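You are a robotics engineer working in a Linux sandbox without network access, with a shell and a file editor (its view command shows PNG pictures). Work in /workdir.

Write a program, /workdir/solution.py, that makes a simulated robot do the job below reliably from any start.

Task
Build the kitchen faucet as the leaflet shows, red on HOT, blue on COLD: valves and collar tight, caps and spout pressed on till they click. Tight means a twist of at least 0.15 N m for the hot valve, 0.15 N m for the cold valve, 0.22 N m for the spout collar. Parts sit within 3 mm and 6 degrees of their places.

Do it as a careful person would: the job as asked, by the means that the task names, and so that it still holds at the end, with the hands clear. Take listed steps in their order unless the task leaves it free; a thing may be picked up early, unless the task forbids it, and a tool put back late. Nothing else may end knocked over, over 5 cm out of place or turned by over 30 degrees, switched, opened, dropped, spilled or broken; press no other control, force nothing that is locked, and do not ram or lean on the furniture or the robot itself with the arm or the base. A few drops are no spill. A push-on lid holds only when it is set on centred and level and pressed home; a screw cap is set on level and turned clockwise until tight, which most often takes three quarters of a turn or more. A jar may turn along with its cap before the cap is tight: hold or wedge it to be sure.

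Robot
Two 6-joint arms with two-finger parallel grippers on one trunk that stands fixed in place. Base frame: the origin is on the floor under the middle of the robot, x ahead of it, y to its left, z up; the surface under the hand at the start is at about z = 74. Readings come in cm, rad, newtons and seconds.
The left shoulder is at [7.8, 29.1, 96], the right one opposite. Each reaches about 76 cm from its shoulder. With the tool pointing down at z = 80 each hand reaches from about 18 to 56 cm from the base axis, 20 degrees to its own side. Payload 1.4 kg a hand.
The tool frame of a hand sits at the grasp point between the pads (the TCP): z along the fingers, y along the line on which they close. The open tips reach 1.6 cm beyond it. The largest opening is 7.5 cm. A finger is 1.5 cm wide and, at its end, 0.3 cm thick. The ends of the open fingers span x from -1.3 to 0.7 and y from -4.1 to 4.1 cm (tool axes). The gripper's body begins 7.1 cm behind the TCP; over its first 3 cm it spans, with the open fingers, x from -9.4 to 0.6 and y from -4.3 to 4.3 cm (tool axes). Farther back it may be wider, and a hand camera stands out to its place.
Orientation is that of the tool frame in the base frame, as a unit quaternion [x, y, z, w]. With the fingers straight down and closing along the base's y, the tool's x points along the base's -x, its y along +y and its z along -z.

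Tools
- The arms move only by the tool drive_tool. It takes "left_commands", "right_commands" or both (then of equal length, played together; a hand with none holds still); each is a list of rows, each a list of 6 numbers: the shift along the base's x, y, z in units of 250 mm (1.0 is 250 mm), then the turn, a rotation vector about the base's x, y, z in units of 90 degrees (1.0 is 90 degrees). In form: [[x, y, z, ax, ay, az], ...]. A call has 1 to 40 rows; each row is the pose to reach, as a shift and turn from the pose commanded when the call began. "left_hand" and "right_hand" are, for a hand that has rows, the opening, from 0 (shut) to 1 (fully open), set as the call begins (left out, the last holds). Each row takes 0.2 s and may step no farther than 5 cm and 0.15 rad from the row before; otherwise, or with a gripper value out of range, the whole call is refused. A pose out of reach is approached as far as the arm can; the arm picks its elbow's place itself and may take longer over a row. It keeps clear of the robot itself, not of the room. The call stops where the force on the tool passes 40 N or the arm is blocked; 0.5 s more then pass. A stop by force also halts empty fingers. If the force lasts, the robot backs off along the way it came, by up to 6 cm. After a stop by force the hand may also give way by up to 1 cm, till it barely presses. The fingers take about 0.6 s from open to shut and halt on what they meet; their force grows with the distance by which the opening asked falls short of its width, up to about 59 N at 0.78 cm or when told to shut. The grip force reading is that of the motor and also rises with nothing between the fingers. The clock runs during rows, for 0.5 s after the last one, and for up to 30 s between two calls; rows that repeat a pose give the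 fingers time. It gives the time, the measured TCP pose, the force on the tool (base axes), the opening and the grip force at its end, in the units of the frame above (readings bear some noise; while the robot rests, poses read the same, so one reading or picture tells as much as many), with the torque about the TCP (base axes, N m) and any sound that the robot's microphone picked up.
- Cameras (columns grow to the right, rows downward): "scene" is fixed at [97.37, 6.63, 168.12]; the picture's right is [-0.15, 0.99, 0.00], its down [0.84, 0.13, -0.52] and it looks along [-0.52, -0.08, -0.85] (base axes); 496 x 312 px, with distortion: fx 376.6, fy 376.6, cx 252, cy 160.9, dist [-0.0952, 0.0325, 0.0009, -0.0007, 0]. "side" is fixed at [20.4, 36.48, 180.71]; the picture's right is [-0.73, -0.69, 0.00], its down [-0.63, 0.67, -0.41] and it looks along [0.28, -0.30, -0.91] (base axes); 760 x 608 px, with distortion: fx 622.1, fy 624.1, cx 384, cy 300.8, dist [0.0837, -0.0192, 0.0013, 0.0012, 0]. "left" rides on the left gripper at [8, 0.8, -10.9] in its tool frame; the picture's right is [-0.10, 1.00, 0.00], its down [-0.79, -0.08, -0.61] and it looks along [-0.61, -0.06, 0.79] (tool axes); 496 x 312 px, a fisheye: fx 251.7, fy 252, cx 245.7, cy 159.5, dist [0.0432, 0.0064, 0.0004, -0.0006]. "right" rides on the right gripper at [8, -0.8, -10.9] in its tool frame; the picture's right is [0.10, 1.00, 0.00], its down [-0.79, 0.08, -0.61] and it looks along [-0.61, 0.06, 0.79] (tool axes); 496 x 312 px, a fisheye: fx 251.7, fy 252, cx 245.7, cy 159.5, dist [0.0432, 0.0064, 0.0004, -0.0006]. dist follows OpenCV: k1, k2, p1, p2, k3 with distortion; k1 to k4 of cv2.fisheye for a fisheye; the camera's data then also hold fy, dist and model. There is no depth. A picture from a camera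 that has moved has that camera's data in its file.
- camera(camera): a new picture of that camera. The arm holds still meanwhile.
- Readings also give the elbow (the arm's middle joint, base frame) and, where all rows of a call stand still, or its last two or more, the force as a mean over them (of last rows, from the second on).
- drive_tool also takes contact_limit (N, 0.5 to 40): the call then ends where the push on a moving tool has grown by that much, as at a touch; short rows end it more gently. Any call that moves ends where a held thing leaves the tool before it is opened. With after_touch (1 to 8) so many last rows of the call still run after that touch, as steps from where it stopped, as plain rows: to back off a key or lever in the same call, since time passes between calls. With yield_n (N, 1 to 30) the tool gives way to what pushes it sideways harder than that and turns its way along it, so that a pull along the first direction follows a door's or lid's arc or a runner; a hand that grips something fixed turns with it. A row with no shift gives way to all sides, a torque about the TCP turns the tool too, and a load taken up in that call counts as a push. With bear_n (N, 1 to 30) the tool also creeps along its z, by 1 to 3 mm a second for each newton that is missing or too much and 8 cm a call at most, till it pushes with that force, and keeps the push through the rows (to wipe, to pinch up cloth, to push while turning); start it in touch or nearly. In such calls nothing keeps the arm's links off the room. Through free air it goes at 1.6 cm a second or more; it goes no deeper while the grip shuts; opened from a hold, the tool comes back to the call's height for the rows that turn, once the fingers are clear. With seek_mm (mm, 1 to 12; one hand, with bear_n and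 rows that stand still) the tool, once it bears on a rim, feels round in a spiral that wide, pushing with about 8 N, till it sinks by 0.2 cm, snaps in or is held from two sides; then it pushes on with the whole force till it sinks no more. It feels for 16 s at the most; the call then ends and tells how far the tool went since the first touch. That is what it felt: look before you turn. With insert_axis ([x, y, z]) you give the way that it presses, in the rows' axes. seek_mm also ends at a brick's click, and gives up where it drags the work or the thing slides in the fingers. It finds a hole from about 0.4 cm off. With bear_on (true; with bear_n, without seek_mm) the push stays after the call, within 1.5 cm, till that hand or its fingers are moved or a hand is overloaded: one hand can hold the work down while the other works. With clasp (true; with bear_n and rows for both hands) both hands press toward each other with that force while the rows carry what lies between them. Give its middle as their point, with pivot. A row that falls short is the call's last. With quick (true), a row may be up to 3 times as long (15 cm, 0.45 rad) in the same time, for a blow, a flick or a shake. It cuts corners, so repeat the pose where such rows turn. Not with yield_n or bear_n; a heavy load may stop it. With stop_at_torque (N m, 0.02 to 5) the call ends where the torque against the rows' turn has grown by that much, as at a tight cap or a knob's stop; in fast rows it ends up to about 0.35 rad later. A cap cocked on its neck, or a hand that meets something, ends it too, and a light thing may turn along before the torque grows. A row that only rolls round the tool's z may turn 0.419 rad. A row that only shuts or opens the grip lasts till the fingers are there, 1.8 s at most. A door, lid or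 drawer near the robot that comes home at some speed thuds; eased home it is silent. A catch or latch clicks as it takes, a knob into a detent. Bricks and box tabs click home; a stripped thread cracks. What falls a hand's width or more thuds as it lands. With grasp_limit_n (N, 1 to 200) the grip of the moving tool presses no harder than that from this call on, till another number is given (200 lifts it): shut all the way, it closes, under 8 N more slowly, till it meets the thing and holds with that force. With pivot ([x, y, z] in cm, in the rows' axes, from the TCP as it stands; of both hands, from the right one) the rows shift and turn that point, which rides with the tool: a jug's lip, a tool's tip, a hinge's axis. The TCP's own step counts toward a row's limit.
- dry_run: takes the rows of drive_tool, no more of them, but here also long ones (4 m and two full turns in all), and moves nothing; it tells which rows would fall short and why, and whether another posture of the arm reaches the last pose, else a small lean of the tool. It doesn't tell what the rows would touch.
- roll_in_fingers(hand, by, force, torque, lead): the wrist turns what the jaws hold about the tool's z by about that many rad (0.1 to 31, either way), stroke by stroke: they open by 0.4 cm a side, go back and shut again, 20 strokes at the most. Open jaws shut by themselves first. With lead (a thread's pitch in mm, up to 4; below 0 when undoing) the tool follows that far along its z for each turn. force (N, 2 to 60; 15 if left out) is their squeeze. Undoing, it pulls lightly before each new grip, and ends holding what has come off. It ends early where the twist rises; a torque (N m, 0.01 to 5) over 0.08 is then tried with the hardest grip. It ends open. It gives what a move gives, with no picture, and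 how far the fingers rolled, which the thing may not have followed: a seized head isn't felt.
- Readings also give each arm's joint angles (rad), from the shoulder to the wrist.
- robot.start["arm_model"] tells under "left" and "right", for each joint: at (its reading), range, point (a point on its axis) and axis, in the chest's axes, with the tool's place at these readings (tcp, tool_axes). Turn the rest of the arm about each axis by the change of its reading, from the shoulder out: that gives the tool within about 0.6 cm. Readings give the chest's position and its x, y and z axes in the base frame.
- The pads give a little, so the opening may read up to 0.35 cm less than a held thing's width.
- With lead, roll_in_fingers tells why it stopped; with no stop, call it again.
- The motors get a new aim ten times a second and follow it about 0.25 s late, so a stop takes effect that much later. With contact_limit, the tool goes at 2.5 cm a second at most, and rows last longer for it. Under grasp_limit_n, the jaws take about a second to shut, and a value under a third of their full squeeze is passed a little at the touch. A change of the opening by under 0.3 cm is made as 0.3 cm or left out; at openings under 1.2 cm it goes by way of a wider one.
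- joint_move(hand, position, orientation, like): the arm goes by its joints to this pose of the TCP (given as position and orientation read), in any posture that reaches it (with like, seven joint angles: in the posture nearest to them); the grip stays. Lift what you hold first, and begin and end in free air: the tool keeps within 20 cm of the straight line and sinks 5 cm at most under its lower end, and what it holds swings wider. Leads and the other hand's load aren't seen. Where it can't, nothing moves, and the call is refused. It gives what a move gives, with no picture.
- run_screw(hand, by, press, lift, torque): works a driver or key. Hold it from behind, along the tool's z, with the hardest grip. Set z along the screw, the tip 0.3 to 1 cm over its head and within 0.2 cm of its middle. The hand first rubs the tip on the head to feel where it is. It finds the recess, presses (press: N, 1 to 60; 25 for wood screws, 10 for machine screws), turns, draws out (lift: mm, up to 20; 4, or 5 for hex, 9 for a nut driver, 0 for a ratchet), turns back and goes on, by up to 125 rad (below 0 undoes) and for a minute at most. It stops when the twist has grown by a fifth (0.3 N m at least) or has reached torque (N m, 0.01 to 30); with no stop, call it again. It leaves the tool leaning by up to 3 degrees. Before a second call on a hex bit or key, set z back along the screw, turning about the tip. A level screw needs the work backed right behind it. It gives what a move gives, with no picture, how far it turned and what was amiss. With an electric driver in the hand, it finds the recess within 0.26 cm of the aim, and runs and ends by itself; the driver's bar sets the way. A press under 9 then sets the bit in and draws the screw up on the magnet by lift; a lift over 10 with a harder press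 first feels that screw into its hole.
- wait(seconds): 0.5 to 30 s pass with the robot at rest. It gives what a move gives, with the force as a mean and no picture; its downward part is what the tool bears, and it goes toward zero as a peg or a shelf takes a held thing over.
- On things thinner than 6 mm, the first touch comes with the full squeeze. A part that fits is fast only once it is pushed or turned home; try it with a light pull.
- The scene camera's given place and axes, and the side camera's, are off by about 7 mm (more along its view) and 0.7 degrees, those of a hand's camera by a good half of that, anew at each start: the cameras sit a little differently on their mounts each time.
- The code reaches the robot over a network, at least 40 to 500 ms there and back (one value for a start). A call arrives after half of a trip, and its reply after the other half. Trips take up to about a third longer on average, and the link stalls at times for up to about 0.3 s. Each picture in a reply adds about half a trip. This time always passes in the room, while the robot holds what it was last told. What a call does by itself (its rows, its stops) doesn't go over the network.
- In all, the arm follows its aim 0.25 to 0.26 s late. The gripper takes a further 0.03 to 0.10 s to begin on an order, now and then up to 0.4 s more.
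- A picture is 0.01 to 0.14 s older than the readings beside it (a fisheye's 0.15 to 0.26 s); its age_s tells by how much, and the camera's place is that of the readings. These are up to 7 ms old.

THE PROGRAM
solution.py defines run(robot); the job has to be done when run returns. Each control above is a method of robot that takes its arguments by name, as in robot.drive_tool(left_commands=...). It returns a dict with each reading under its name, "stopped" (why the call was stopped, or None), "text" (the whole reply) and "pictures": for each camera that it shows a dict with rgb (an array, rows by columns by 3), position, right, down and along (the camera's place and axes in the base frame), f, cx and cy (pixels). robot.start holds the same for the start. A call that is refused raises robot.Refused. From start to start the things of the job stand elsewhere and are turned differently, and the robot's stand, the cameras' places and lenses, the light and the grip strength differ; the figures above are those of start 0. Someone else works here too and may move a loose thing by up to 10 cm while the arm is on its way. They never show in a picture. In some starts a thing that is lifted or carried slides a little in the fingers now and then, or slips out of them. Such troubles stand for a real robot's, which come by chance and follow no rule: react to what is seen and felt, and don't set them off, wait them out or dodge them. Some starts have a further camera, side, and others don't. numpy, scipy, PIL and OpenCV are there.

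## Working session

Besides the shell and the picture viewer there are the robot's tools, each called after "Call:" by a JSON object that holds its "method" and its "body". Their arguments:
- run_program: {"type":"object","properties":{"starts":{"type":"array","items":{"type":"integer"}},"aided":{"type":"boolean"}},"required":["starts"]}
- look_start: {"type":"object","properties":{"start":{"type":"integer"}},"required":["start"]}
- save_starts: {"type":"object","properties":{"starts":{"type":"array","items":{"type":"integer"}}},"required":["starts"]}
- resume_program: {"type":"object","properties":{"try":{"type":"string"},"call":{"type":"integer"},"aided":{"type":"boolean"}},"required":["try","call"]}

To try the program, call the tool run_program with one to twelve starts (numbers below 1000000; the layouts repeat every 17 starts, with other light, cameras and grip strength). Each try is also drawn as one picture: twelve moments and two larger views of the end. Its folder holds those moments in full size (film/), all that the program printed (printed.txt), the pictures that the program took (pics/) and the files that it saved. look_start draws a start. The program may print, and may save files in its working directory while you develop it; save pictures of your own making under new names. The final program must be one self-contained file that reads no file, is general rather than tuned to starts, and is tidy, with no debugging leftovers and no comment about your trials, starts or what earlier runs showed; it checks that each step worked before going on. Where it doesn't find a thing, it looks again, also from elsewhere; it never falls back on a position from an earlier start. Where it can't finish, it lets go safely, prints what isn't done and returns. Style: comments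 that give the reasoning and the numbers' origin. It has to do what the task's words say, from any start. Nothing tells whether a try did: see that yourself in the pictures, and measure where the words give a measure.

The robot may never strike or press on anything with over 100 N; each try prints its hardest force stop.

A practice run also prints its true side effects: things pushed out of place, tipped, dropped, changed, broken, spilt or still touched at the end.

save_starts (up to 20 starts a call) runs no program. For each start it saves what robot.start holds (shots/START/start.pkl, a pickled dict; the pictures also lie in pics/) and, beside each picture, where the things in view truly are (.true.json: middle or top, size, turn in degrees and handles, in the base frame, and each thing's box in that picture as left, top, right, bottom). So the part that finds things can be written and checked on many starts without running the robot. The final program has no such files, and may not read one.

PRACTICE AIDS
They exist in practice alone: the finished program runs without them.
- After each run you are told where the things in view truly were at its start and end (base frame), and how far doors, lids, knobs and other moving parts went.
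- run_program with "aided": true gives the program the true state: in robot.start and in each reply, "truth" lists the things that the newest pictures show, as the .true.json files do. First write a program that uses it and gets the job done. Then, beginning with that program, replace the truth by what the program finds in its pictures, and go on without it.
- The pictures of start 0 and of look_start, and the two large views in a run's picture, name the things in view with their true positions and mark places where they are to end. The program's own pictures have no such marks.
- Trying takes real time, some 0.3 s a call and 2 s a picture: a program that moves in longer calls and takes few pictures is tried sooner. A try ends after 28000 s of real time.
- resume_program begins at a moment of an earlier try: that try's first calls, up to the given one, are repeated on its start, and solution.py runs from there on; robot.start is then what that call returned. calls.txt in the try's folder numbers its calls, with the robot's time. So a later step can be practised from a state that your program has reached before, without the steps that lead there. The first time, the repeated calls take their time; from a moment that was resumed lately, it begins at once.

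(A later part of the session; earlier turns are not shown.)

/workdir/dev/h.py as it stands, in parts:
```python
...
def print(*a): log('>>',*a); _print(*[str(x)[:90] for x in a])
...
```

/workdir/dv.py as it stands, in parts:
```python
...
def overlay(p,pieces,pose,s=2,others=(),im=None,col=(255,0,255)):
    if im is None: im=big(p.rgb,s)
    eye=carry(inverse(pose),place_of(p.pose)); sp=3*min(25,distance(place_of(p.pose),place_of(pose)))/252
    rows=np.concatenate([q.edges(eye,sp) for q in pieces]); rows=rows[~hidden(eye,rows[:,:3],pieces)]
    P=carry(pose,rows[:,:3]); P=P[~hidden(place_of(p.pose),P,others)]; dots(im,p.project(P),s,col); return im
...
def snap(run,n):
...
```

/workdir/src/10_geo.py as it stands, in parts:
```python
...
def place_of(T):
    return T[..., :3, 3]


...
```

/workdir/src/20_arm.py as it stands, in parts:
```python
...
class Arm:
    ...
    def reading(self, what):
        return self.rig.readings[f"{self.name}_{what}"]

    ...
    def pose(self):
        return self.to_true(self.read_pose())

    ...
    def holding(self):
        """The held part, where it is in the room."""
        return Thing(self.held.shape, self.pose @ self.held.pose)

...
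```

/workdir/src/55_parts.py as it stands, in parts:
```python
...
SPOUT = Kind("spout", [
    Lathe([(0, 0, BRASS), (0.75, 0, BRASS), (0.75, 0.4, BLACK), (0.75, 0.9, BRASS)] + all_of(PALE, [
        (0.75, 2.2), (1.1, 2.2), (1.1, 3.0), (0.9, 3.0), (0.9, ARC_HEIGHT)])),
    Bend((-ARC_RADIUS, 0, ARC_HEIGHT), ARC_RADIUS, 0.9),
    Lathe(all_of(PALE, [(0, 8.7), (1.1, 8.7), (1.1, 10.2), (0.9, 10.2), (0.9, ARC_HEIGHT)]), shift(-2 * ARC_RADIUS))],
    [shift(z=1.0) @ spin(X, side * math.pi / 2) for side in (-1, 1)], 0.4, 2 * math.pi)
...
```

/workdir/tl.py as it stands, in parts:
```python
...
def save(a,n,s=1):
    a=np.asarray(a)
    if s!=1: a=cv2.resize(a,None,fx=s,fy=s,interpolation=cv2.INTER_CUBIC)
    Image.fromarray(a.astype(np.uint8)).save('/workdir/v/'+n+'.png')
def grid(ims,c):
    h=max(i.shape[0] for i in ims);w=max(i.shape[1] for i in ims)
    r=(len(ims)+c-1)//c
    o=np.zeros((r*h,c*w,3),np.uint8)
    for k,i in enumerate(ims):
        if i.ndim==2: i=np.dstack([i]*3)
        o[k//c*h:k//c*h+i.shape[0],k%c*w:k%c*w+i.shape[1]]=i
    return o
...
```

```bash
cd /workdir && cat dv.py && cat src/55_parts.py
```

```text
# dev helpers on top of the src modules
import glob,pickle,json,types,time,sys
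from tl import st,tr,save,grid,lab,big
for _f in sorted(glob.glob('/workdir/src/*.py')): exec(compile(open(_f).read(),_f,'exec'))
np.set_printoptions(precision=2,suppress=True,linewidth=170)
class FakeRobot:
    def __init__(s,start): s.start=start
def arms_of(start):
    rig=Rig(FakeRobot(start)); return rig,{n:Arm(rig,n) for n in SIDES}
def pic_of(arms,rec):
    a=arms[rec['cam']]; a.rig.readings=rec['r']; p=Picture(a,rec['pic']); p.truth=rec.get('truth'); p.tag=rec.get('tag'); p.n=rec.get('n'); return p
def dots(im,uv,s,col=(255,0,255),r=1.0):
    for u in ((np.asarray(uv).reshape(-1,2)+.5)*s-.5):
        if abs(u).max()<5000: cv2.circle(im,tuple(np.round(u*16).astype(int).tolist()),int(16*r),col,-1,cv2.LINE_AA,4)
def recs(d): return [pickle.load(open(f,'rb')) for f in sorted(glob.glob(glob.glob(f'/workdir/runs/{d}')[0]+'/snap*.pkl'))]
def load(d):
    R=recs(d); rig,A=arms_of(st(int(d.split('start')[1])%17)); return A,[pic_of(A,r) for r in R]
def overlay(p,pieces,pose,s=2,others=(),im=None,col=(255,0,255)):
    if im is None: im=big(p.rgb,s)
    eye=carry(inverse(pose),place_of(p.pose)); sp=3*min(25,distance(place_of(p.pose),place_of(pose)))/252
    rows=np.concatenate([q.edges(eye,sp) for q in pieces]); rows=rows[~hidden(eye,rows[:,:3],pieces)]
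    P=carry(pose,rows[:,:3]); P=P[~hidden(place_of(p.pose),P,others)]; dots(im,p.project(P),s,col); return im
def crop(im,p,pt,s,h=40):
    u,v=np.round((p.project(np.array(pt,float))+.5)*s).astype(int); h=int(h*s)
    return cv2.getRectSubPix(im,(2*h,2*h),(float(u),float(v)))
def calib(A,P,start=None):
    for a in A.values(): find_fingertips(a,[p for p in P if p.arm is a and p.tag=='table'])
    f=spot_faucet([p for p in P if p.tag=='table']) if start is None else start
    S=Scene(f[0][1]); F=S.faucet
    F.fits=[x for x in [Thing(FAUCET,g).fit(p,.7,.05) for p,g in f] if x.support>.45]; mis=calibrate(F)
    for it in range(3):
        for p in P: p.reckon()
        F.fits=[x for x in [F.fit(p,(.5,.25,.15)[it],(.025,.015,.01)[it]) for p in P] if x.support>.45 and x.count>80]; mis=calibrate(F)
    for p in P: p.reckon()
    return S,mis
def zoom(p,pieces,pose,pt,h=30,size=330,others=(),both=False):
    s=size/2/h; c=p.project(np.array(pt,float)); M=np.array([[s,0,size/2-s*c[0]],[0,s,size/2-s*c[1]]])
    im=cv2.warpAffine(p.rgb,M,(size,size),flags=cv2.INTER_CUBIC); raw=im.copy()
    if pieces:
        eye=carry(inverse(pose),place_of(p.pose)); sp=2*distance(place_of(p.pose),pt)/252
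        rows=np.concatenate([q.edges(eye,sp) for q in pieces]); rows=rows[~hidden(eye,rows[:,:3],pieces)]
        P=carry(pose,rows[:,:3]); P=P[~hidden(place_of(p.pose),P,others)]; dots(im,p.project(P)@M[:,:2].T+M[:,2],1,(255,0,255),1.1)
    return np.hstack([raw,im]) if both else im
def tpose(t):
    c=t['centre']; L=t['size'][2]
    if t['tilt']>60: return shift(*c)@spin(Z,math.radians(t['yaw']))@spin(Y,math.pi/2)@shift(z=-L/2)
    return shift(c[0],c[1],t['foot_top_z'][0])@spin(Z,math.radians(t['yaw']))
def refload(i):
    FXY,CAL=pickle.load(open('/workdir/v/ref.pkl','rb')); R=recs(f'018_start{i}'); rig,A=arms_of(st(i))
    for h in A: A[h].errors=CAL[i][h]
    return shift(*FXY[i]),A,[pic_of(A,r) for r in R]
def mosaic(P,T,hx,hy,z,k=.1,pw=8):
    x,y=np.meshgrid(np.arange(hx,-hx,-k),np.arange(hy,-hy,-k),indexing='ij'); Q=carry(T,np.dstack([x,y,0*x+z])); num=den=0
    for p in P:
        uv=p.project(Q); w=sample(p.free,uv)*(30/np.linalg.norm(Q-place_of(p.pose),axis=-1))**pw; num=num+sample(p.smooth,uv)*w[...,None]; den=den+w
    return (num/(den[...,None]+1e-6)).astype(np.uint8)
def truths(P):
    out=[]
    for p in P:
        for t in p.truth or []:
            if not any(o['name']==t['name'] and distance(o['centre'],t['centre'])<1 for o in out): out.append(t)
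    return out
KN={'jumper washer':WASHER,'hot valve':HOT_VALVE,'cold valve':COLD_VALVE,'valve shroud':SHROUD,'cross handle':HANDLE,'hot index cap':HOT_CAP,'cold index cap':COLD_CAP,'spout seal':SEAL,'spout collar':COLLAR,'swan neck spout':SPOUT}
BY={k.name:k for k in PARTS}
def detload(i):
    E,F,sb,vb,lf,L=pickle.load(open(f'/workdir/v/det{i}.pkl','rb')); R=[r for r in recs(f'018_start{i}') if r['tag']!='narrow']; rig,A=arms_of(st(i))
    for h in A: A[h].errors,A[h].fingertips=E[h]
    S=Scene(F); S.spout_board,S.valve_board,S.leaflet=sb,vb,lf; S.loose=[Thing(BY[n],T) for n,T,r in L]
    S.G=F@inverse(shift(*pickle.load(open('/workdir/v/ref.pkl','rb'))[0][i]))
    return S,A,[pic_of(A,r) for r in R]
def show(q,h=None,size=240,n=3,both=False):
    return [lab(zoom(f.picture,q.shape.pieces,f.pose,q.middle,h=h or 1.25*q.shape.size*252/distance(place_of(f.picture.pose),q.middle),size=size,others=f.picture.own_hand,both=both),f'{q.shape.name} {f.support:.2f}') for f in q.fits[:n]]
FAU={i:v for i,v in enumerate([(53.5,0),(48.5,0),(38.5,-5),(43.5,-5),(43.5,5),(53.5,-5),(53.5,5),(43.5,-5),(38.5,5),(53.5,5),(48.5,5),(53.5,0),(53.5,5),(53.5,-5),(43.5,0),(43.5,0),(53.5,5)])}
def true_thing(t):
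    k=KN[t['name']]; c=np.array(t['centre'])
    if k is SPOUT: return Thing(k,shift(*c[:2],c[2]-8.55)@spin(Z,math.radians(t['yaw']+90))@shift(5.5))
    tilt=math.radians(t['tilt']); R=spin(Z,math.radians(t['yaw']))@spin(Y,tilt)
    return Thing(k,shift(*c)@R@shift(*-k.middle))
def true_scene(i):
    rig,A=arms_of(st(i)); S=Scene(shift(*FAU[i])); T=tr(i)
    if i<12:
        D,_,P=detload(i); Gi=inverse(D.G); S.leaflet=Gi@D.leaflet; S.spout_board=Gi@D.spout_board; S.valve_board=Gi@D.valve_board
        for t in truths(P):
            if not any(o['name']==t['name'] and distance(o['centre'],t['centre'])<1 for o in T): T.append(t)
    else:
        S.leaflet=shift(FAU[i][0]+18,FAU[i][1]+5)
        for t in T:
            if t['name']=='valve board': S.valve_board=shift(*t['centre'][:2])@spin(Z,math.radians(t['yaw']+90))
            if 'swan' in t['name']: S.spout_board=raised(true_thing(t).pose,-75)@inverse(SOCKET); S.spout_board[2,3]=0
    S.loose=[true_thing(t) for t in T if t['name'] in KN]
    if i<12:
        for q in S.loose:
            c=[o for o in D.loose if o.shape is q.shape and distance(carry(Gi,o.middle),q.middle)<1.3]
            if c and (not upright(q.pose) or q.shape is SEAL): q.pose=shift(*(q.middle-carry(Gi,c[0].middle)))@Gi@c[0].pose
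    return S,A
def snap(run,n):
    "picture n of a harness run, with the state it was taken in"
    d=glob.glob(f'/workdir/runs/{run}')[0]; r=pickle.load(open(f'{d}/snap{n:04d}.pkl','rb')); r['pic']['rgb']=cv2.imdecode(r['pic']['rgb'],1)
    i=int(d.split('start')[1]); s=st(i%17)
    if i>=17 and os.path.exists(d+'/start.pkl'): s=pickle.load(open(d+'/start.pkl','rb'))
    rig,A=arms_of(s); D=r['state']
    for h in A: A[h].errors,A[h].fingertips=D['cal'][h]; A[h].held=D['held'][h] and Thing(BY[D['held'][h][0]],D['held'][h][1])
    p=pic_of(A,r); p.A=A; p.r=r['r']; p.call=r['call']; p.S=None
    if D['scene']:
        F,sb,vb,lf,L,B,h=D['scene']; S=p.S=Scene(F); S.spout_board,S.valve_board,S.leaflet,S.hot_is_left=sb,vb,lf,h
        S.loose=[Thing(BY[n],T) for n,T in L]; S.built=[Thing(BY[n],T) for n,T in B]; p.G=F@inverse(shift(*FAU[i%17]))
    return p
def sheet(run,ns,name='s',cols=4,s=1):
    ims=[]
    for n in ns:
        p=snap(run,n); ims.append(lab(cv2.resize(p.rgb,None,fx=s,fy=s,interpolation=cv2.INTER_AREA if s<1 else cv2.INTER_CUBIC),f'{n} {p.arm.name} {p.tag} {p.r["clock"]:.0f}'))
    save(grid(ims,cols),name)
import os
def trace(run):
    f=open(glob.glob(f'/workdir/runs/{run}')[0]+'/trace.pkl','rb'); out=[]
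    while True:
        try: out.append(pickle.load(f))
        except Exception: return out
def job_of(p):
    j=Job.__new__(Job); j.arms=list(p.A.values()); j.rig=p.arm.rig; j.scene=p.S; j.unseen=[]; j.shunned=[]; j.daring=0; j.current=None
    for a in j.arms:
        a.aim=a.read_pose(); a.opening=a.width
        if a.held: a.grip=HANDLING[a.held.shape].grips[0]
    return j


# ------------------------------------------------------------------ the loose parts

# A part's frame has its origin in the middle of its foot and its z upward, as it is built in.
# Its shape (cm) was measured in close pictures.

def lying(height, tilt=math.pi / 2):
    """A part's pose at rest on level 0, its foot's middle at height, tilted toward x."""
    return shift(z=height) @ spin(Y, tilt)


def upside_down(length):
    return lying(length, math.pi)


PATTERN_HEIGHTS = np.array([0.25, 0.45, 1.1, 2.0, 3.0, 4.5])


class Kind(Shape):
    """One kind of part. It can rest standing or in the given poses, and looks the same after a
    turn by period about its axis. Edge fits of it usually find that share of its edges."""

    def __init__(self, name, pieces, rests, usual, period=0.0):
        self.name, self.usual, self.period = name, usual, period
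        axis = np.arange(-14, 4, 0.2)
        points = np.stack(np.meshgrid(axis, axis[axis > -4], np.arange(0.1, 18, 0.2)), -1).reshape(-1, 3)
        self.body = points[np.any([piece.contains(points) for piece in pieces], axis=0)]
        middle = (self.body.min(0) + self.body.max(0)) / 2
        super().__init__(pieces, middle, np.linalg.norm(self.body - middle, axis=1).max())
        self.rests = [shift(*-carry(rest, self.middle)[:2]) @ rest for rest in [np.eye(4)] + rests]
        self.reversible = any(rest[2, 2] < -0.99 for rest in rests)      # its ends are easily mistaken
        self.patterns = [(rest, self.pattern(rest)) for rest in self.rests if rest[2, 2] > -0.99]

    def pattern(self, rest):
        """Pattern rows for the part at rest: its colours inside of it, and not in a rim round it."""
        axis = np.arange(-round(self.size + 1.5), round(self.size + 1.5) + 0.1, CELL)
        heights = PATTERN_HEIGHTS[PATTERN_HEIGHTS < carry(rest, self.body)[:, 2].max()]
        grid = np.stack(np.meshgrid(axis, axis, heights, indexing="ij"), -1)
        local, material = carry(inverse(rest), grid), np.full(grid.shape[:3], -1)
        for piece in self.pieces:
            inside = piece.contains(local)
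            material[inside] = piece.material_at(local[inside])
        away = ndimage.distance_transform_edt((material < 0).all(-1), CELL)
        rim = grid[(away > 0.4) & (away < 1.3)].reshape(-1, 3)
        material[material == MIRROR] = -1 if abs(rest[2, 2]) > 0.9 else PALE
        materials, counts = np.unique(material[(material >= 0) & (material != BORE)], return_counts=True)
        rows = []
        for each, share in zip(materials, np.sqrt(counts) / np.sqrt(counts).sum()):
            mine = grid[material == each]
            for points, weight in ((mine, share), (rim[np.isin(rim[:, 2], mine[:, 2])], -share)):
                rows.append(np.c_[points, np.tile([each, weight / len(points)], (len(points), 1))])
        return np.concatenate(rows)

    def yaws(self, rest):
        """The turns about the vertical that make a difference in this rest."""
        upright = abs(rest[2, 2]) > 0.99
        return np.arange(0, max(self.period if upright else 2 * math.pi, 0.1) - 0.01, math.radians(15))


def all_of(material, corners):
    return [(r, z, material) for r, z in corners]


def valve(name, colour):
    corners = np.arange(6) * math.pi / 3 + math.pi / 6
    return Kind(name, [
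        Lathe(all_of(BRASS, [(0, 0), (0.82, 0), (0.82, 0.77)])),
        Prism(1.5 * np.c_[np.cos(corners), np.sin(corners)], 0.77, 2.32, BRASS),
        Lathe([(0.97, 2.32, BRASS), (0.97, 2.7, colour)] + all_of(BRASS, [
            (0.97, 3.4), (0.82, 3.7), (0.35, 3.7), (0.35, 6.7), (0, 6.7)]))], [lying(1.3)], 0.5, math.pi / 3)


def cap(name, colour, usual):
    outline = [(0.4, 0.9, BORE)] + all_of(colour, [(0.4, 0), (0.97, 0), (0.97, 1.17), (0, 1.5)])
    return Kind(name, [Lathe(outline)], [lying(0.97), upside_down(1.5)], usual)


WASHER = Kind("washer", [Lathe(all_of(BLACK, [(0, 0), (0.92, 0)]) + all_of(BRASS, [
    (0.92, 0.38), (0.92, 0.52), (0.27, 0.52), (0.27, 2.8), (0, 2.8)]))], [lying(1.03, math.radians(106))], 0.55)
# Of a washer in its dark seat only the stem shows, and not by its colour.
WASHER_STEM = Shape([Lathe(all_of(PALE, [(0.27, 0.52), (0.27, 2.8), (0, 2.8)]))], WASHER.middle, WASHER.size)
HOT_VALVE, COLD_VALVE = valve("hot valve", RED), valve("cold valve", BLUE)
SHROUD = Kind("shroud", [Lathe([(1.75, 1.0, BORE)] + all_of(MIRROR, [(1.75, 0), (2.1, 0)]) + all_of(PALE, [
    (2.1, 3.78), (1.52, 4.68), (1.2, 5.2), (0.42, 5.2), (0.42, 4.9)]))],
    [lying(2.1), upside_down(5.2)], 0.43)
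# Other parts have the same colours on their heads; a shroud then shows a pale rim round a dark bore.
SHROUD.patterns.append((SHROUD.rests[-1], np.concatenate([
    ring(0, 1.6, 5.2, BLACK, 0.5), ring(1.7, 2.15, 5.2, PALE, 0.5), ring(2.5, 3.4, 5.2, BLACK, -0.5), ring(2.5, 3.4, 5.2, PALE, -0.5)])))
BALL = [(0.38, 2.06), (0.62, 2.38), (0.62, 2.78), (0.3, 3.0), (0, 3.0)]
BAR = all_of(PALE, [(r, -z) for r, z in BALL[::-1]] + BALL)
HANDLE = Kind("handle", [Lathe(all_of(PALE, [(0.44, 0.3), (0.44, 0), (1.18, 0), (1.18, 1.6), (0.44, 1.6), (0.44, 1.3)]))]
              + [Lathe(BAR, shift(z=0.8) @ spin(axis, math.pi / 2)) for axis in (X, Y)], [], 0.38, math.pi / 2)
HOT_CAP, COLD_CAP = cap("hot cap", RED, 0.75), cap("cold cap", BLUE, 0.52)
SEAL = Kind("seal", [Lathe(all_of(BLACK, [(1.07, 0.25), (1.07, 0), (1.7, 0), (1.7, 0.5), (1.07, 0.5), (1.07, 0.25)]))], [], 0.6)
COLLAR = Kind("collar", [Lathe([(0.95, 1.0, BORE)] + all_of(PALE, [
    (0.95, 0), (1.6, 0), (1.7, 0.07), (1.7, 1.58), (1.62, 1.65), (1.62, 2.53), (1.62, 4.73), (1.55, 4.8)])
    + [(0.96, 4.8, BORE), (0.96, 3.8)])], [lying(1.7), upside_down(4.8)], 0.38)
ARC_HEIGHT, ARC_RADIUS = 10.7, 5.5
SPOUT = Kind("spout", [
    Lathe([(0, 0, BRASS), (0.75, 0, BRASS), (0.75, 0.4, BLACK), (0.75, 0.9, BRASS)] + all_of(PALE, [
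        (0.75, 2.2), (1.1, 2.2), (1.1, 3.0), (0.9, 3.0), (0.9, ARC_HEIGHT)])),
    Bend((-ARC_RADIUS, 0, ARC_HEIGHT), ARC_RADIUS, 0.9),
    Lathe(all_of(PALE, [(0, 8.7), (1.1, 8.7), (1.1, 10.2), (0.9, 10.2), (0.9, ARC_HEIGHT)]), shift(-2 * ARC_RADIUS))],
    [shift(z=1.0) @ spin(X, side * math.pi / 2) for side in (-1, 1)], 0.4, 2 * math.pi)
PARTS = [WASHER, WASHER, HOT_VALVE, COLD_VALVE, SHROUD, SHROUD, HANDLE, HANDLE, HOT_CAP, COLD_CAP, SEAL, COLLAR, SPOUT]
```

```bash
cd /workdir && cat src/65_grips.py
```

```text
# ------------------------------------------------------------------ ways to hold the parts

PAD = np.array([0.05, 0.0, 0.7])     # the point between the pads that is brought onto a part
TILT_STEP = math.radians(7.5)
TILTS = TILT_STEP * np.arange(-24, 24)


class Grip:
    """A place on a part for the pads, which close along its y on that width. Only a grip that
    builds is steady enough to put the part in; the others serve to move it on the table.
    tilts (rad) is the range in which the tool may lean, if the part's shape doesn't tell that,
    and offer is how the part is held off line as it goes in."""

    def __init__(self, place, width, cost=0.0, builds=True, tilts=None, offer=np.eye(4)):
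        self.place, self.width, self.cost, self.builds, self.tilts, self.offer = place, width, cost, builds, tilts, offer
        self.opening = min(width + 2.0, FULL_OPENING)
        self.tools = place @ pointing(0, TILTS) @ shift(*-PAD)

    def holds(self, opening):
        """Whether shut fingers with this opening have the part as meant; the pads give a little."""
        return max(self.width - 0.75, EMPTY) < opening < self.width + 0.5


class Handling:
    """A kind's outline as an obstacle, its grips, and how many turns of it are alike to the hand."""

    def __init__(self, kind, grips, alike=24, solids=None):
        radii, heights = np.hypot(*kind.body[:, :2].T), kind.body[:, 2]
        self.kind, self.grips = kind, grips
        self.solids = solids or [drum(np.eye(4), radii.max() + 0.1, 0, heights.max() + 0.1)]
        self.spins = spin(Z, np.arange(alike) * 2 * math.pi / alike)
        self.points = kind.body[np.unique(np.round(kind.body / 0.5), axis=0, return_index=True)[1]]
        # Let go at under half the lean at which it would topple, a standing part rocks back.
        self.lean = min(0.45 * math.atan2(radii[heights < 0.2].max(), heights.mean()), 3 * TILT_STEP)
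        self.barred = {grip: self.barred_tilts(grip) for grip in grips}

    def barred_tilts(self, grip):
        """The tilts at which the shutting hand would meet a thicker piece of the part first."""
        if grip.tilts is not None:
            return (TILTS < grip.tilts[0]) | (TILTS > grip.tilts[1])
        return np.array([Fingers(grip.width + 0.3, tool).contains(self.points).any() for tool in grip.tools])

    def clear_way(self, tool):
        """How far a hand at this pose, in the part's frame, has to draw back to be clear of the part."""
        x, y, z = carry(inverse(tool), self.points).T
        return np.clip(TIP + 2.0 - z[(np.abs(y) < 4.5) & (x > -6) & (x < 2)].min(), 4.0, 9.0)


def end_to_end(length, cost):
    return Grip(shift(z=length / 2) @ spin(X, math.pi / 2), length, cost, builds=False)


def on_arc(angle, turn):
    """A grip on the spout's arc, angle from its top toward the outlet. The farther it is from
    the foot, the more the push that seats the spout twists it in the fingers."""
    lever = ARC_RADIUS * (1 + math.sin(angle))
    return Grip(shift(-lever, 0, ARC_HEIGHT + ARC_RADIUS * math.cos(angle)) @ spin(Z, turn), 1.8, (lever / 9) ** 2)


def by_wall(side, builds):
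    """The soft seal only stays round if it is pinched by its wall, with one fingertip in its hole.
    It is offered to its post with its free side low and a little beyond, to hook in behind that.
    A hand that leans far reaches farther, but can't do this."""
    return Grip(shift(0, 1.385 * side, 1.1), 0.63, builds=builds, tilts=(-0.01, 0.55) if builds else (0.55, 0.95),
                offer=shift(y=-0.25 * side) @ spin(X, 0.18 * side))


def valve_handling(kind):
    return Handling(kind, [Grip(shift(z=5.1), 0.7), Grip(shift(z=1.55), 2.9, 0.7, builds=False), end_to_end(6.7, 2.5)],
                    solids=[drum(np.eye(4), 1.5, 0, 3.7), drum(np.eye(4), 0.7, 3.7, 6.7)])


def cap_handling(kind):
    """A cap is put on held high, or the fingertips would land on the handle before it clicks."""
    return Handling(kind, [Grip(shift(z=1.35), 1.94), Grip(shift(z=0.5), 1.94, 0.5, builds=False)])


HANDLING = {each.kind: each for each in [
    Handling(WASHER, [Grip(shift(z=2.25), 0.54), Grip(shift(z=0.5), 1.84, 1.0, builds=False)]),
    valve_handling(HOT_VALVE), valve_handling(COLD_VALVE),
    Handling(SHROUD, [Grip(shift(z=2.3), 4.2)]),
    # A handle is held by two opposite balls; in a tight place, by the nearest one alone.
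    Handling(HANDLE, [Grip(shift(z=0.8), 6.0)] + [Grip(shift(-2.58, 0, 0.8) @ spin(Z, turn), 1.24, 1.5, builds=False, tilts=(0.0, 1.1))
                                                  for turn in (-0.35, 0.0, 0.35)], alike=4),
    cap_handling(HOT_CAP), cap_handling(COLD_CAP),
    Handling(SEAL, [by_wall(side, builds) for builds in (True, False) for side in (-1, 1)]),
    Handling(COLLAR, [Grip(shift(z=3.3), 3.3), end_to_end(4.8, 1.5)]),
    Handling(SPOUT, [on_arc(angle, 0) for angle in (-0.6, -0.15, 0.35, 0.8)] + [on_arc(-0.6, math.pi)]
             + [Grip(shift(z=6.5) @ spin(Z, turn), 1.8, 1.5) for turn in (-math.pi / 2, math.pi / 2)], alike=1,
             solids=[drum(np.eye(4), 1.1, 0, 13), block(shift(-ARC_RADIUS), 6.4, 0.9, 13, 17.1),
                     drum(shift(-2 * ARC_RADIUS), 1.1, 8.7, 13)])]}


def solids_of(things):
    return [solid for thing in things for solid in placed(thing.pose, HANDLING[thing.shape].solids)]


def upright(pose):
    return abs(pose[2, 2]) > 0.8


# ------------------------------------------------------------------ choosing a way

class Move:
    """A part's way from one place to the next: the tool's poses where it takes it and lets go,
    and the pose in which it then rests, which is None if that is its place in the faucet."""

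    def __init__(self, cost=np.inf, arm=None, grip=None, pick=None, put=None, rest=None):
        self.cost, self.arm, self.grip, self.pick, self.put, self.rest = cost, arm, grip, pick, put, rest


class Planner:
    """Finds the next move that brings a part nearer to its goal.

    Where no grip suits both its place and the goal, the part is set down on the way: standing
    if that can be done, else lying but better turned. solids[arm] is what an arm must keep
    clear of, and shunned are tool poses at which something went wrong before."""

    RESTAGING = 1.5      # the cost of setting a part down and taking it anew

    def __init__(self, kind, scene, solids, shunned):
        self.kind, self.handling, self.scene, self.solids, self.shunned = kind, HANDLING[kind], scene, solids, shunned
        self.ways = [(arm, grip) for arm in solids for grip in self.handling.grips]

    def reaches(self, arm, grip, pose, wanted, askews=(0.0,), lift=3.0, on_ground=True):
        """For each wanted tilt of the grip: the least cost of having the hand on a part at this
        pose, and the tool's pose for it. A lying part may be taken askew; it swivels as the fingers shut."""
        tools = pose @ self.handling.spins[:, None] @ (grip.tools if on_ground else grip.offer @ grip.tools)
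        pads = carry(tools, [PAD])[..., 0, :]
        askew = np.reshape(askews, (-1, 1, 1))
        tools = shift(*np.moveaxis(pads, -1, 0)) @ spin(Z, askew) @ shift(*np.moveaxis(-pads, -1, 0)) @ tools
        costs = 3 * askew ** 2 + 4 * tools[..., 2, 1] ** 2
        able = wanted & (tools[..., 2, 2] < -0.35) & (np.abs(tools[..., 2, 1]) < 0.6)
        able[able] = arm.room(tools[able]) > 0.04
        some = tools[able]
        if on_ground:       # the fingertips stay 2 mm over it, so the pads may have to go higher on the part
            tips = carry(some, hand_shape(arm.side, grip.opening)[0][:, :3])
            rise = np.maximum((self.scene.ground(tips) + 0.2 - tips[..., 2]).max(-1, initial=0), 0)
            tools[able] = some = raised(some, rise)
            costs[able] += np.where(rise < 1.0, 3 * rise ** 2, np.inf)
        way = np.array([some, backed(some, 2.5), backed(some, 5.0), raised(some, lift)])
        costs[able] += np.array([1, 0.5, 0.3, 0.3]) @ strain(arm, way, grip.opening, self.solids[arm])
        costs[able] += 0.15 * solve_joints(arm.side, some)[0][:, 5] ** 2      # other things alike, the wrist stays straight
        for bad in self.shunned:
            costs[able] += 3 * np.exp(-(angle_between(bad, some) / 0.4) ** 2 - ((place_of(some) - place_of(bad)) ** 2).sum(1) / 9)
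        if len(askews) > 1:
            able &= costs < 12
            local = inverse(tools[able]) @ pose
            able[able] = ~np.any([Fingers(grip.opening - 0.4, shift(z=-back)).contains(carry(local, self.handling.points)).any(-1)
                                  for back in (0, 1.5, 3)], axis=0)
        costs = np.where(able, costs, np.inf).reshape(-1, len(TILTS))
        best = costs.argmin(0), np.arange(len(TILTS))
        return costs[best], tools.reshape(-1, len(TILTS), 4, 4)[best]

    def builds(self, goal, lift):
        """For each arm, grip and tilt, the move's end that puts the part in at the goal."""
        ends = {}
        for arm, grip in self.ways:
            costs, tools = self.reaches(arm, grip, goal, ~self.handling.barred[grip] & grip.builds, lift=lift, on_ground=False)
            # With the fingers nearly upright the push goes straight through the grip. Leaning
            # backward, the hand sees the part end-on and stands in the other one's view.
            costs = costs + 2 * (TILTS - 0.15) ** 2 + 8 * np.minimum(TILTS, 0) ** 2
            ends[arm, grip] = [Move(cost, put=tool) for cost, tool in zip(costs, tools)]
        return ends

    def best(self, pose, ends, askews=(0.0,)):
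        """The cheapest move that begins with the part at this pose and has one of these ends."""
        moves = [Move()]
        for arm, grip in self.ways:
            onward = np.array([end.cost for end in ends[arm, grip]])
            costs, tools = self.reaches(arm, grip, pose, np.isfinite(onward), askews)
            k = np.argmin(costs + onward)
            end = ends[arm, grip][k]
            moves.append(Move(costs[k] + onward[k] + grip.cost, arm, grip, tools[k], end.put, end.rest))
        return min(moves, key=lambda move: move.cost)

    def widened(self, ends, rests, keep=True):
        """The ends that leave the part at one of the rests for a further move, and the given ones if kept."""
        wider = {way: [move if keep else Move() for move in moves] for way, moves in ends.items()}
        for rest in rests:
            onward = self.best(rest, ends).cost + self.RESTAGING
            most = int((self.handling.lean if upright(rest) else 3 * TILT_STEP) / TILT_STEP + 0.1)
            for arm, grip in self.ways if onward < 20 else []:
                free = ~self.handling.barred[grip]
                costs, tools = self.reaches(arm, grip, rest, free)
                # Held at a neighbouring tilt, the part is let go leaning and drops into its rest.
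                for k, lean in itertools.product(np.flatnonzero(costs < 20), range(-most, most + 1)):
                    held, cost = (k + lean) % len(TILTS), onward + costs[k] + 0.4 * lean ** 2
                    if free[held] and cost < wider[arm, grip][held].cost:
                        wider[arm, grip][held] = Move(cost, put=tools[k], rest=rest)
        return wider

    def plan(self, pose, goal, lift, spots, for_later=False):
        """The first move of the best way to the goal; for later, that one has to end on the table."""
        askews = (0.0,) if upright(pose) else np.radians([0, 15, -15, 30, -30])
        standing = [shift(*spot) for spot in spots if self.kind is not SPOUT]
        lying = [shift(*spot) @ spin(Z, yaw) @ rest for spot in spots[:4] for yaw in np.arange(8) * math.pi / 4
                 for rest in self.kind.rests if not upright(rest)]
        ends = self.builds(goal, lift)
        if for_later:
            return self.best(pose, self.widened(ends, standing, keep=False), askews)
        for rests, good_enough in (([], 2.5), (standing, 7.0), (lying, np.inf)):
            ends = self.widened(ends, rests)
            move = self.best(pose, ends, askews)
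            if move.cost < good_enough:
                break
        return move


def free_spots(scene, solids, count=9):
    """Places on the table, well apart, that have room round them and are handy for an arm or both."""
    places = carry(scene.faucet.pose, [(x, y, TABLE) for x in np.arange(-22, 20, 1.5) for y in np.arange(-42, 43, 1.5)])
    room = np.min([solid.gap(places + 1.0 * UP) for solid in solids], axis=0)
    spans = np.linalg.norm(places[:, None, :2] - [arm_base(side)[:2] for side in SIDES.values()], axis=-1)
    worth = np.minimum(room, 8) - 0.15 * np.abs(spans.min(1) - 34) - 0.1 * np.maximum(spans.max(1) - 45, 0).clip(0, 15)
    worth[(room < 4) | (places[:, 0] < 22)] = -np.inf
    spots = []
    while len(spots) < count and worth.max() > -np.inf:
        spots.append(places[worth.argmax()])
        worth[np.linalg.norm(places - spots[-1], axis=1) < 7] = -np.inf
    return spots
```

```bash
cd /workdir && python3 - <<E
from dv import *
run='029_start36'; ims=[]
for n in (175,176,177):
    p=snap(run,n); a=p.A['right']; q=a.holding()
    t=[t for t in p.truth if 'swan' in t['name']]; print(n,p.arm.name,t and {k:v for k,v in t[0].items() if k!='box'})
    im=overlay(p,SPOUT.pieces,q.pose,2); ims.append(im)
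    print(place_of(p.pose), a.pose[:3,:3], a.reading('joint angles'))
save(grid(ims,2),'s')
E
```

```text
175 right {'name': 'swan neck spout', 'centre': [32.9, -5.3, 92.8], 'size': [2.2, 13.2, 17.1], 'yaw': -87.0, 'tilt': 4, 'foot_top_z': [84.2, 101.5]}
[ 25.5   -5.62 107.39] [[-0.93 -0.05  0.38]
 [-0.07  1.   -0.04]
 [-0.37 -0.06 -0.93]] [0.735, 0.386, 0.0, 1.271, 1.25, 1.845, 0.63]
176 left {'name': 'swan neck spout', 'centre': [32.9, -5.3, 92.8], 'size': [2.2, 13.2, 17.1], 'yaw': -87.0, 'tilt': 4, 'foot_top_z': [84.1, 101.5]}
[22.29 21.73 92.26] [[-0.93 -0.05  0.38]
 [-0.07  1.   -0.04]
 [-0.37 -0.06 -0.93]] [0.735, 0.386, 0.0, 1.271, 1.25, 1.845, 0.63]
177 left {'name': 'swan neck spout', 'centre': [32.9, -5.3, 92.8], 'size': [2.2, 13.2, 17.1], 'yaw': -87.0, 'tilt': 4, 'foot_top_z': [84.1, 101.5]}
[45.07 19.96 90.52] [[-0.93 -0.05  0.37]
 [-0.07  1.   -0.04]
 [-0.37 -0.06 -0.93]] [0.733, 0.386, 0.0, 1.272, 1.25, 1.843, 0.63]
```

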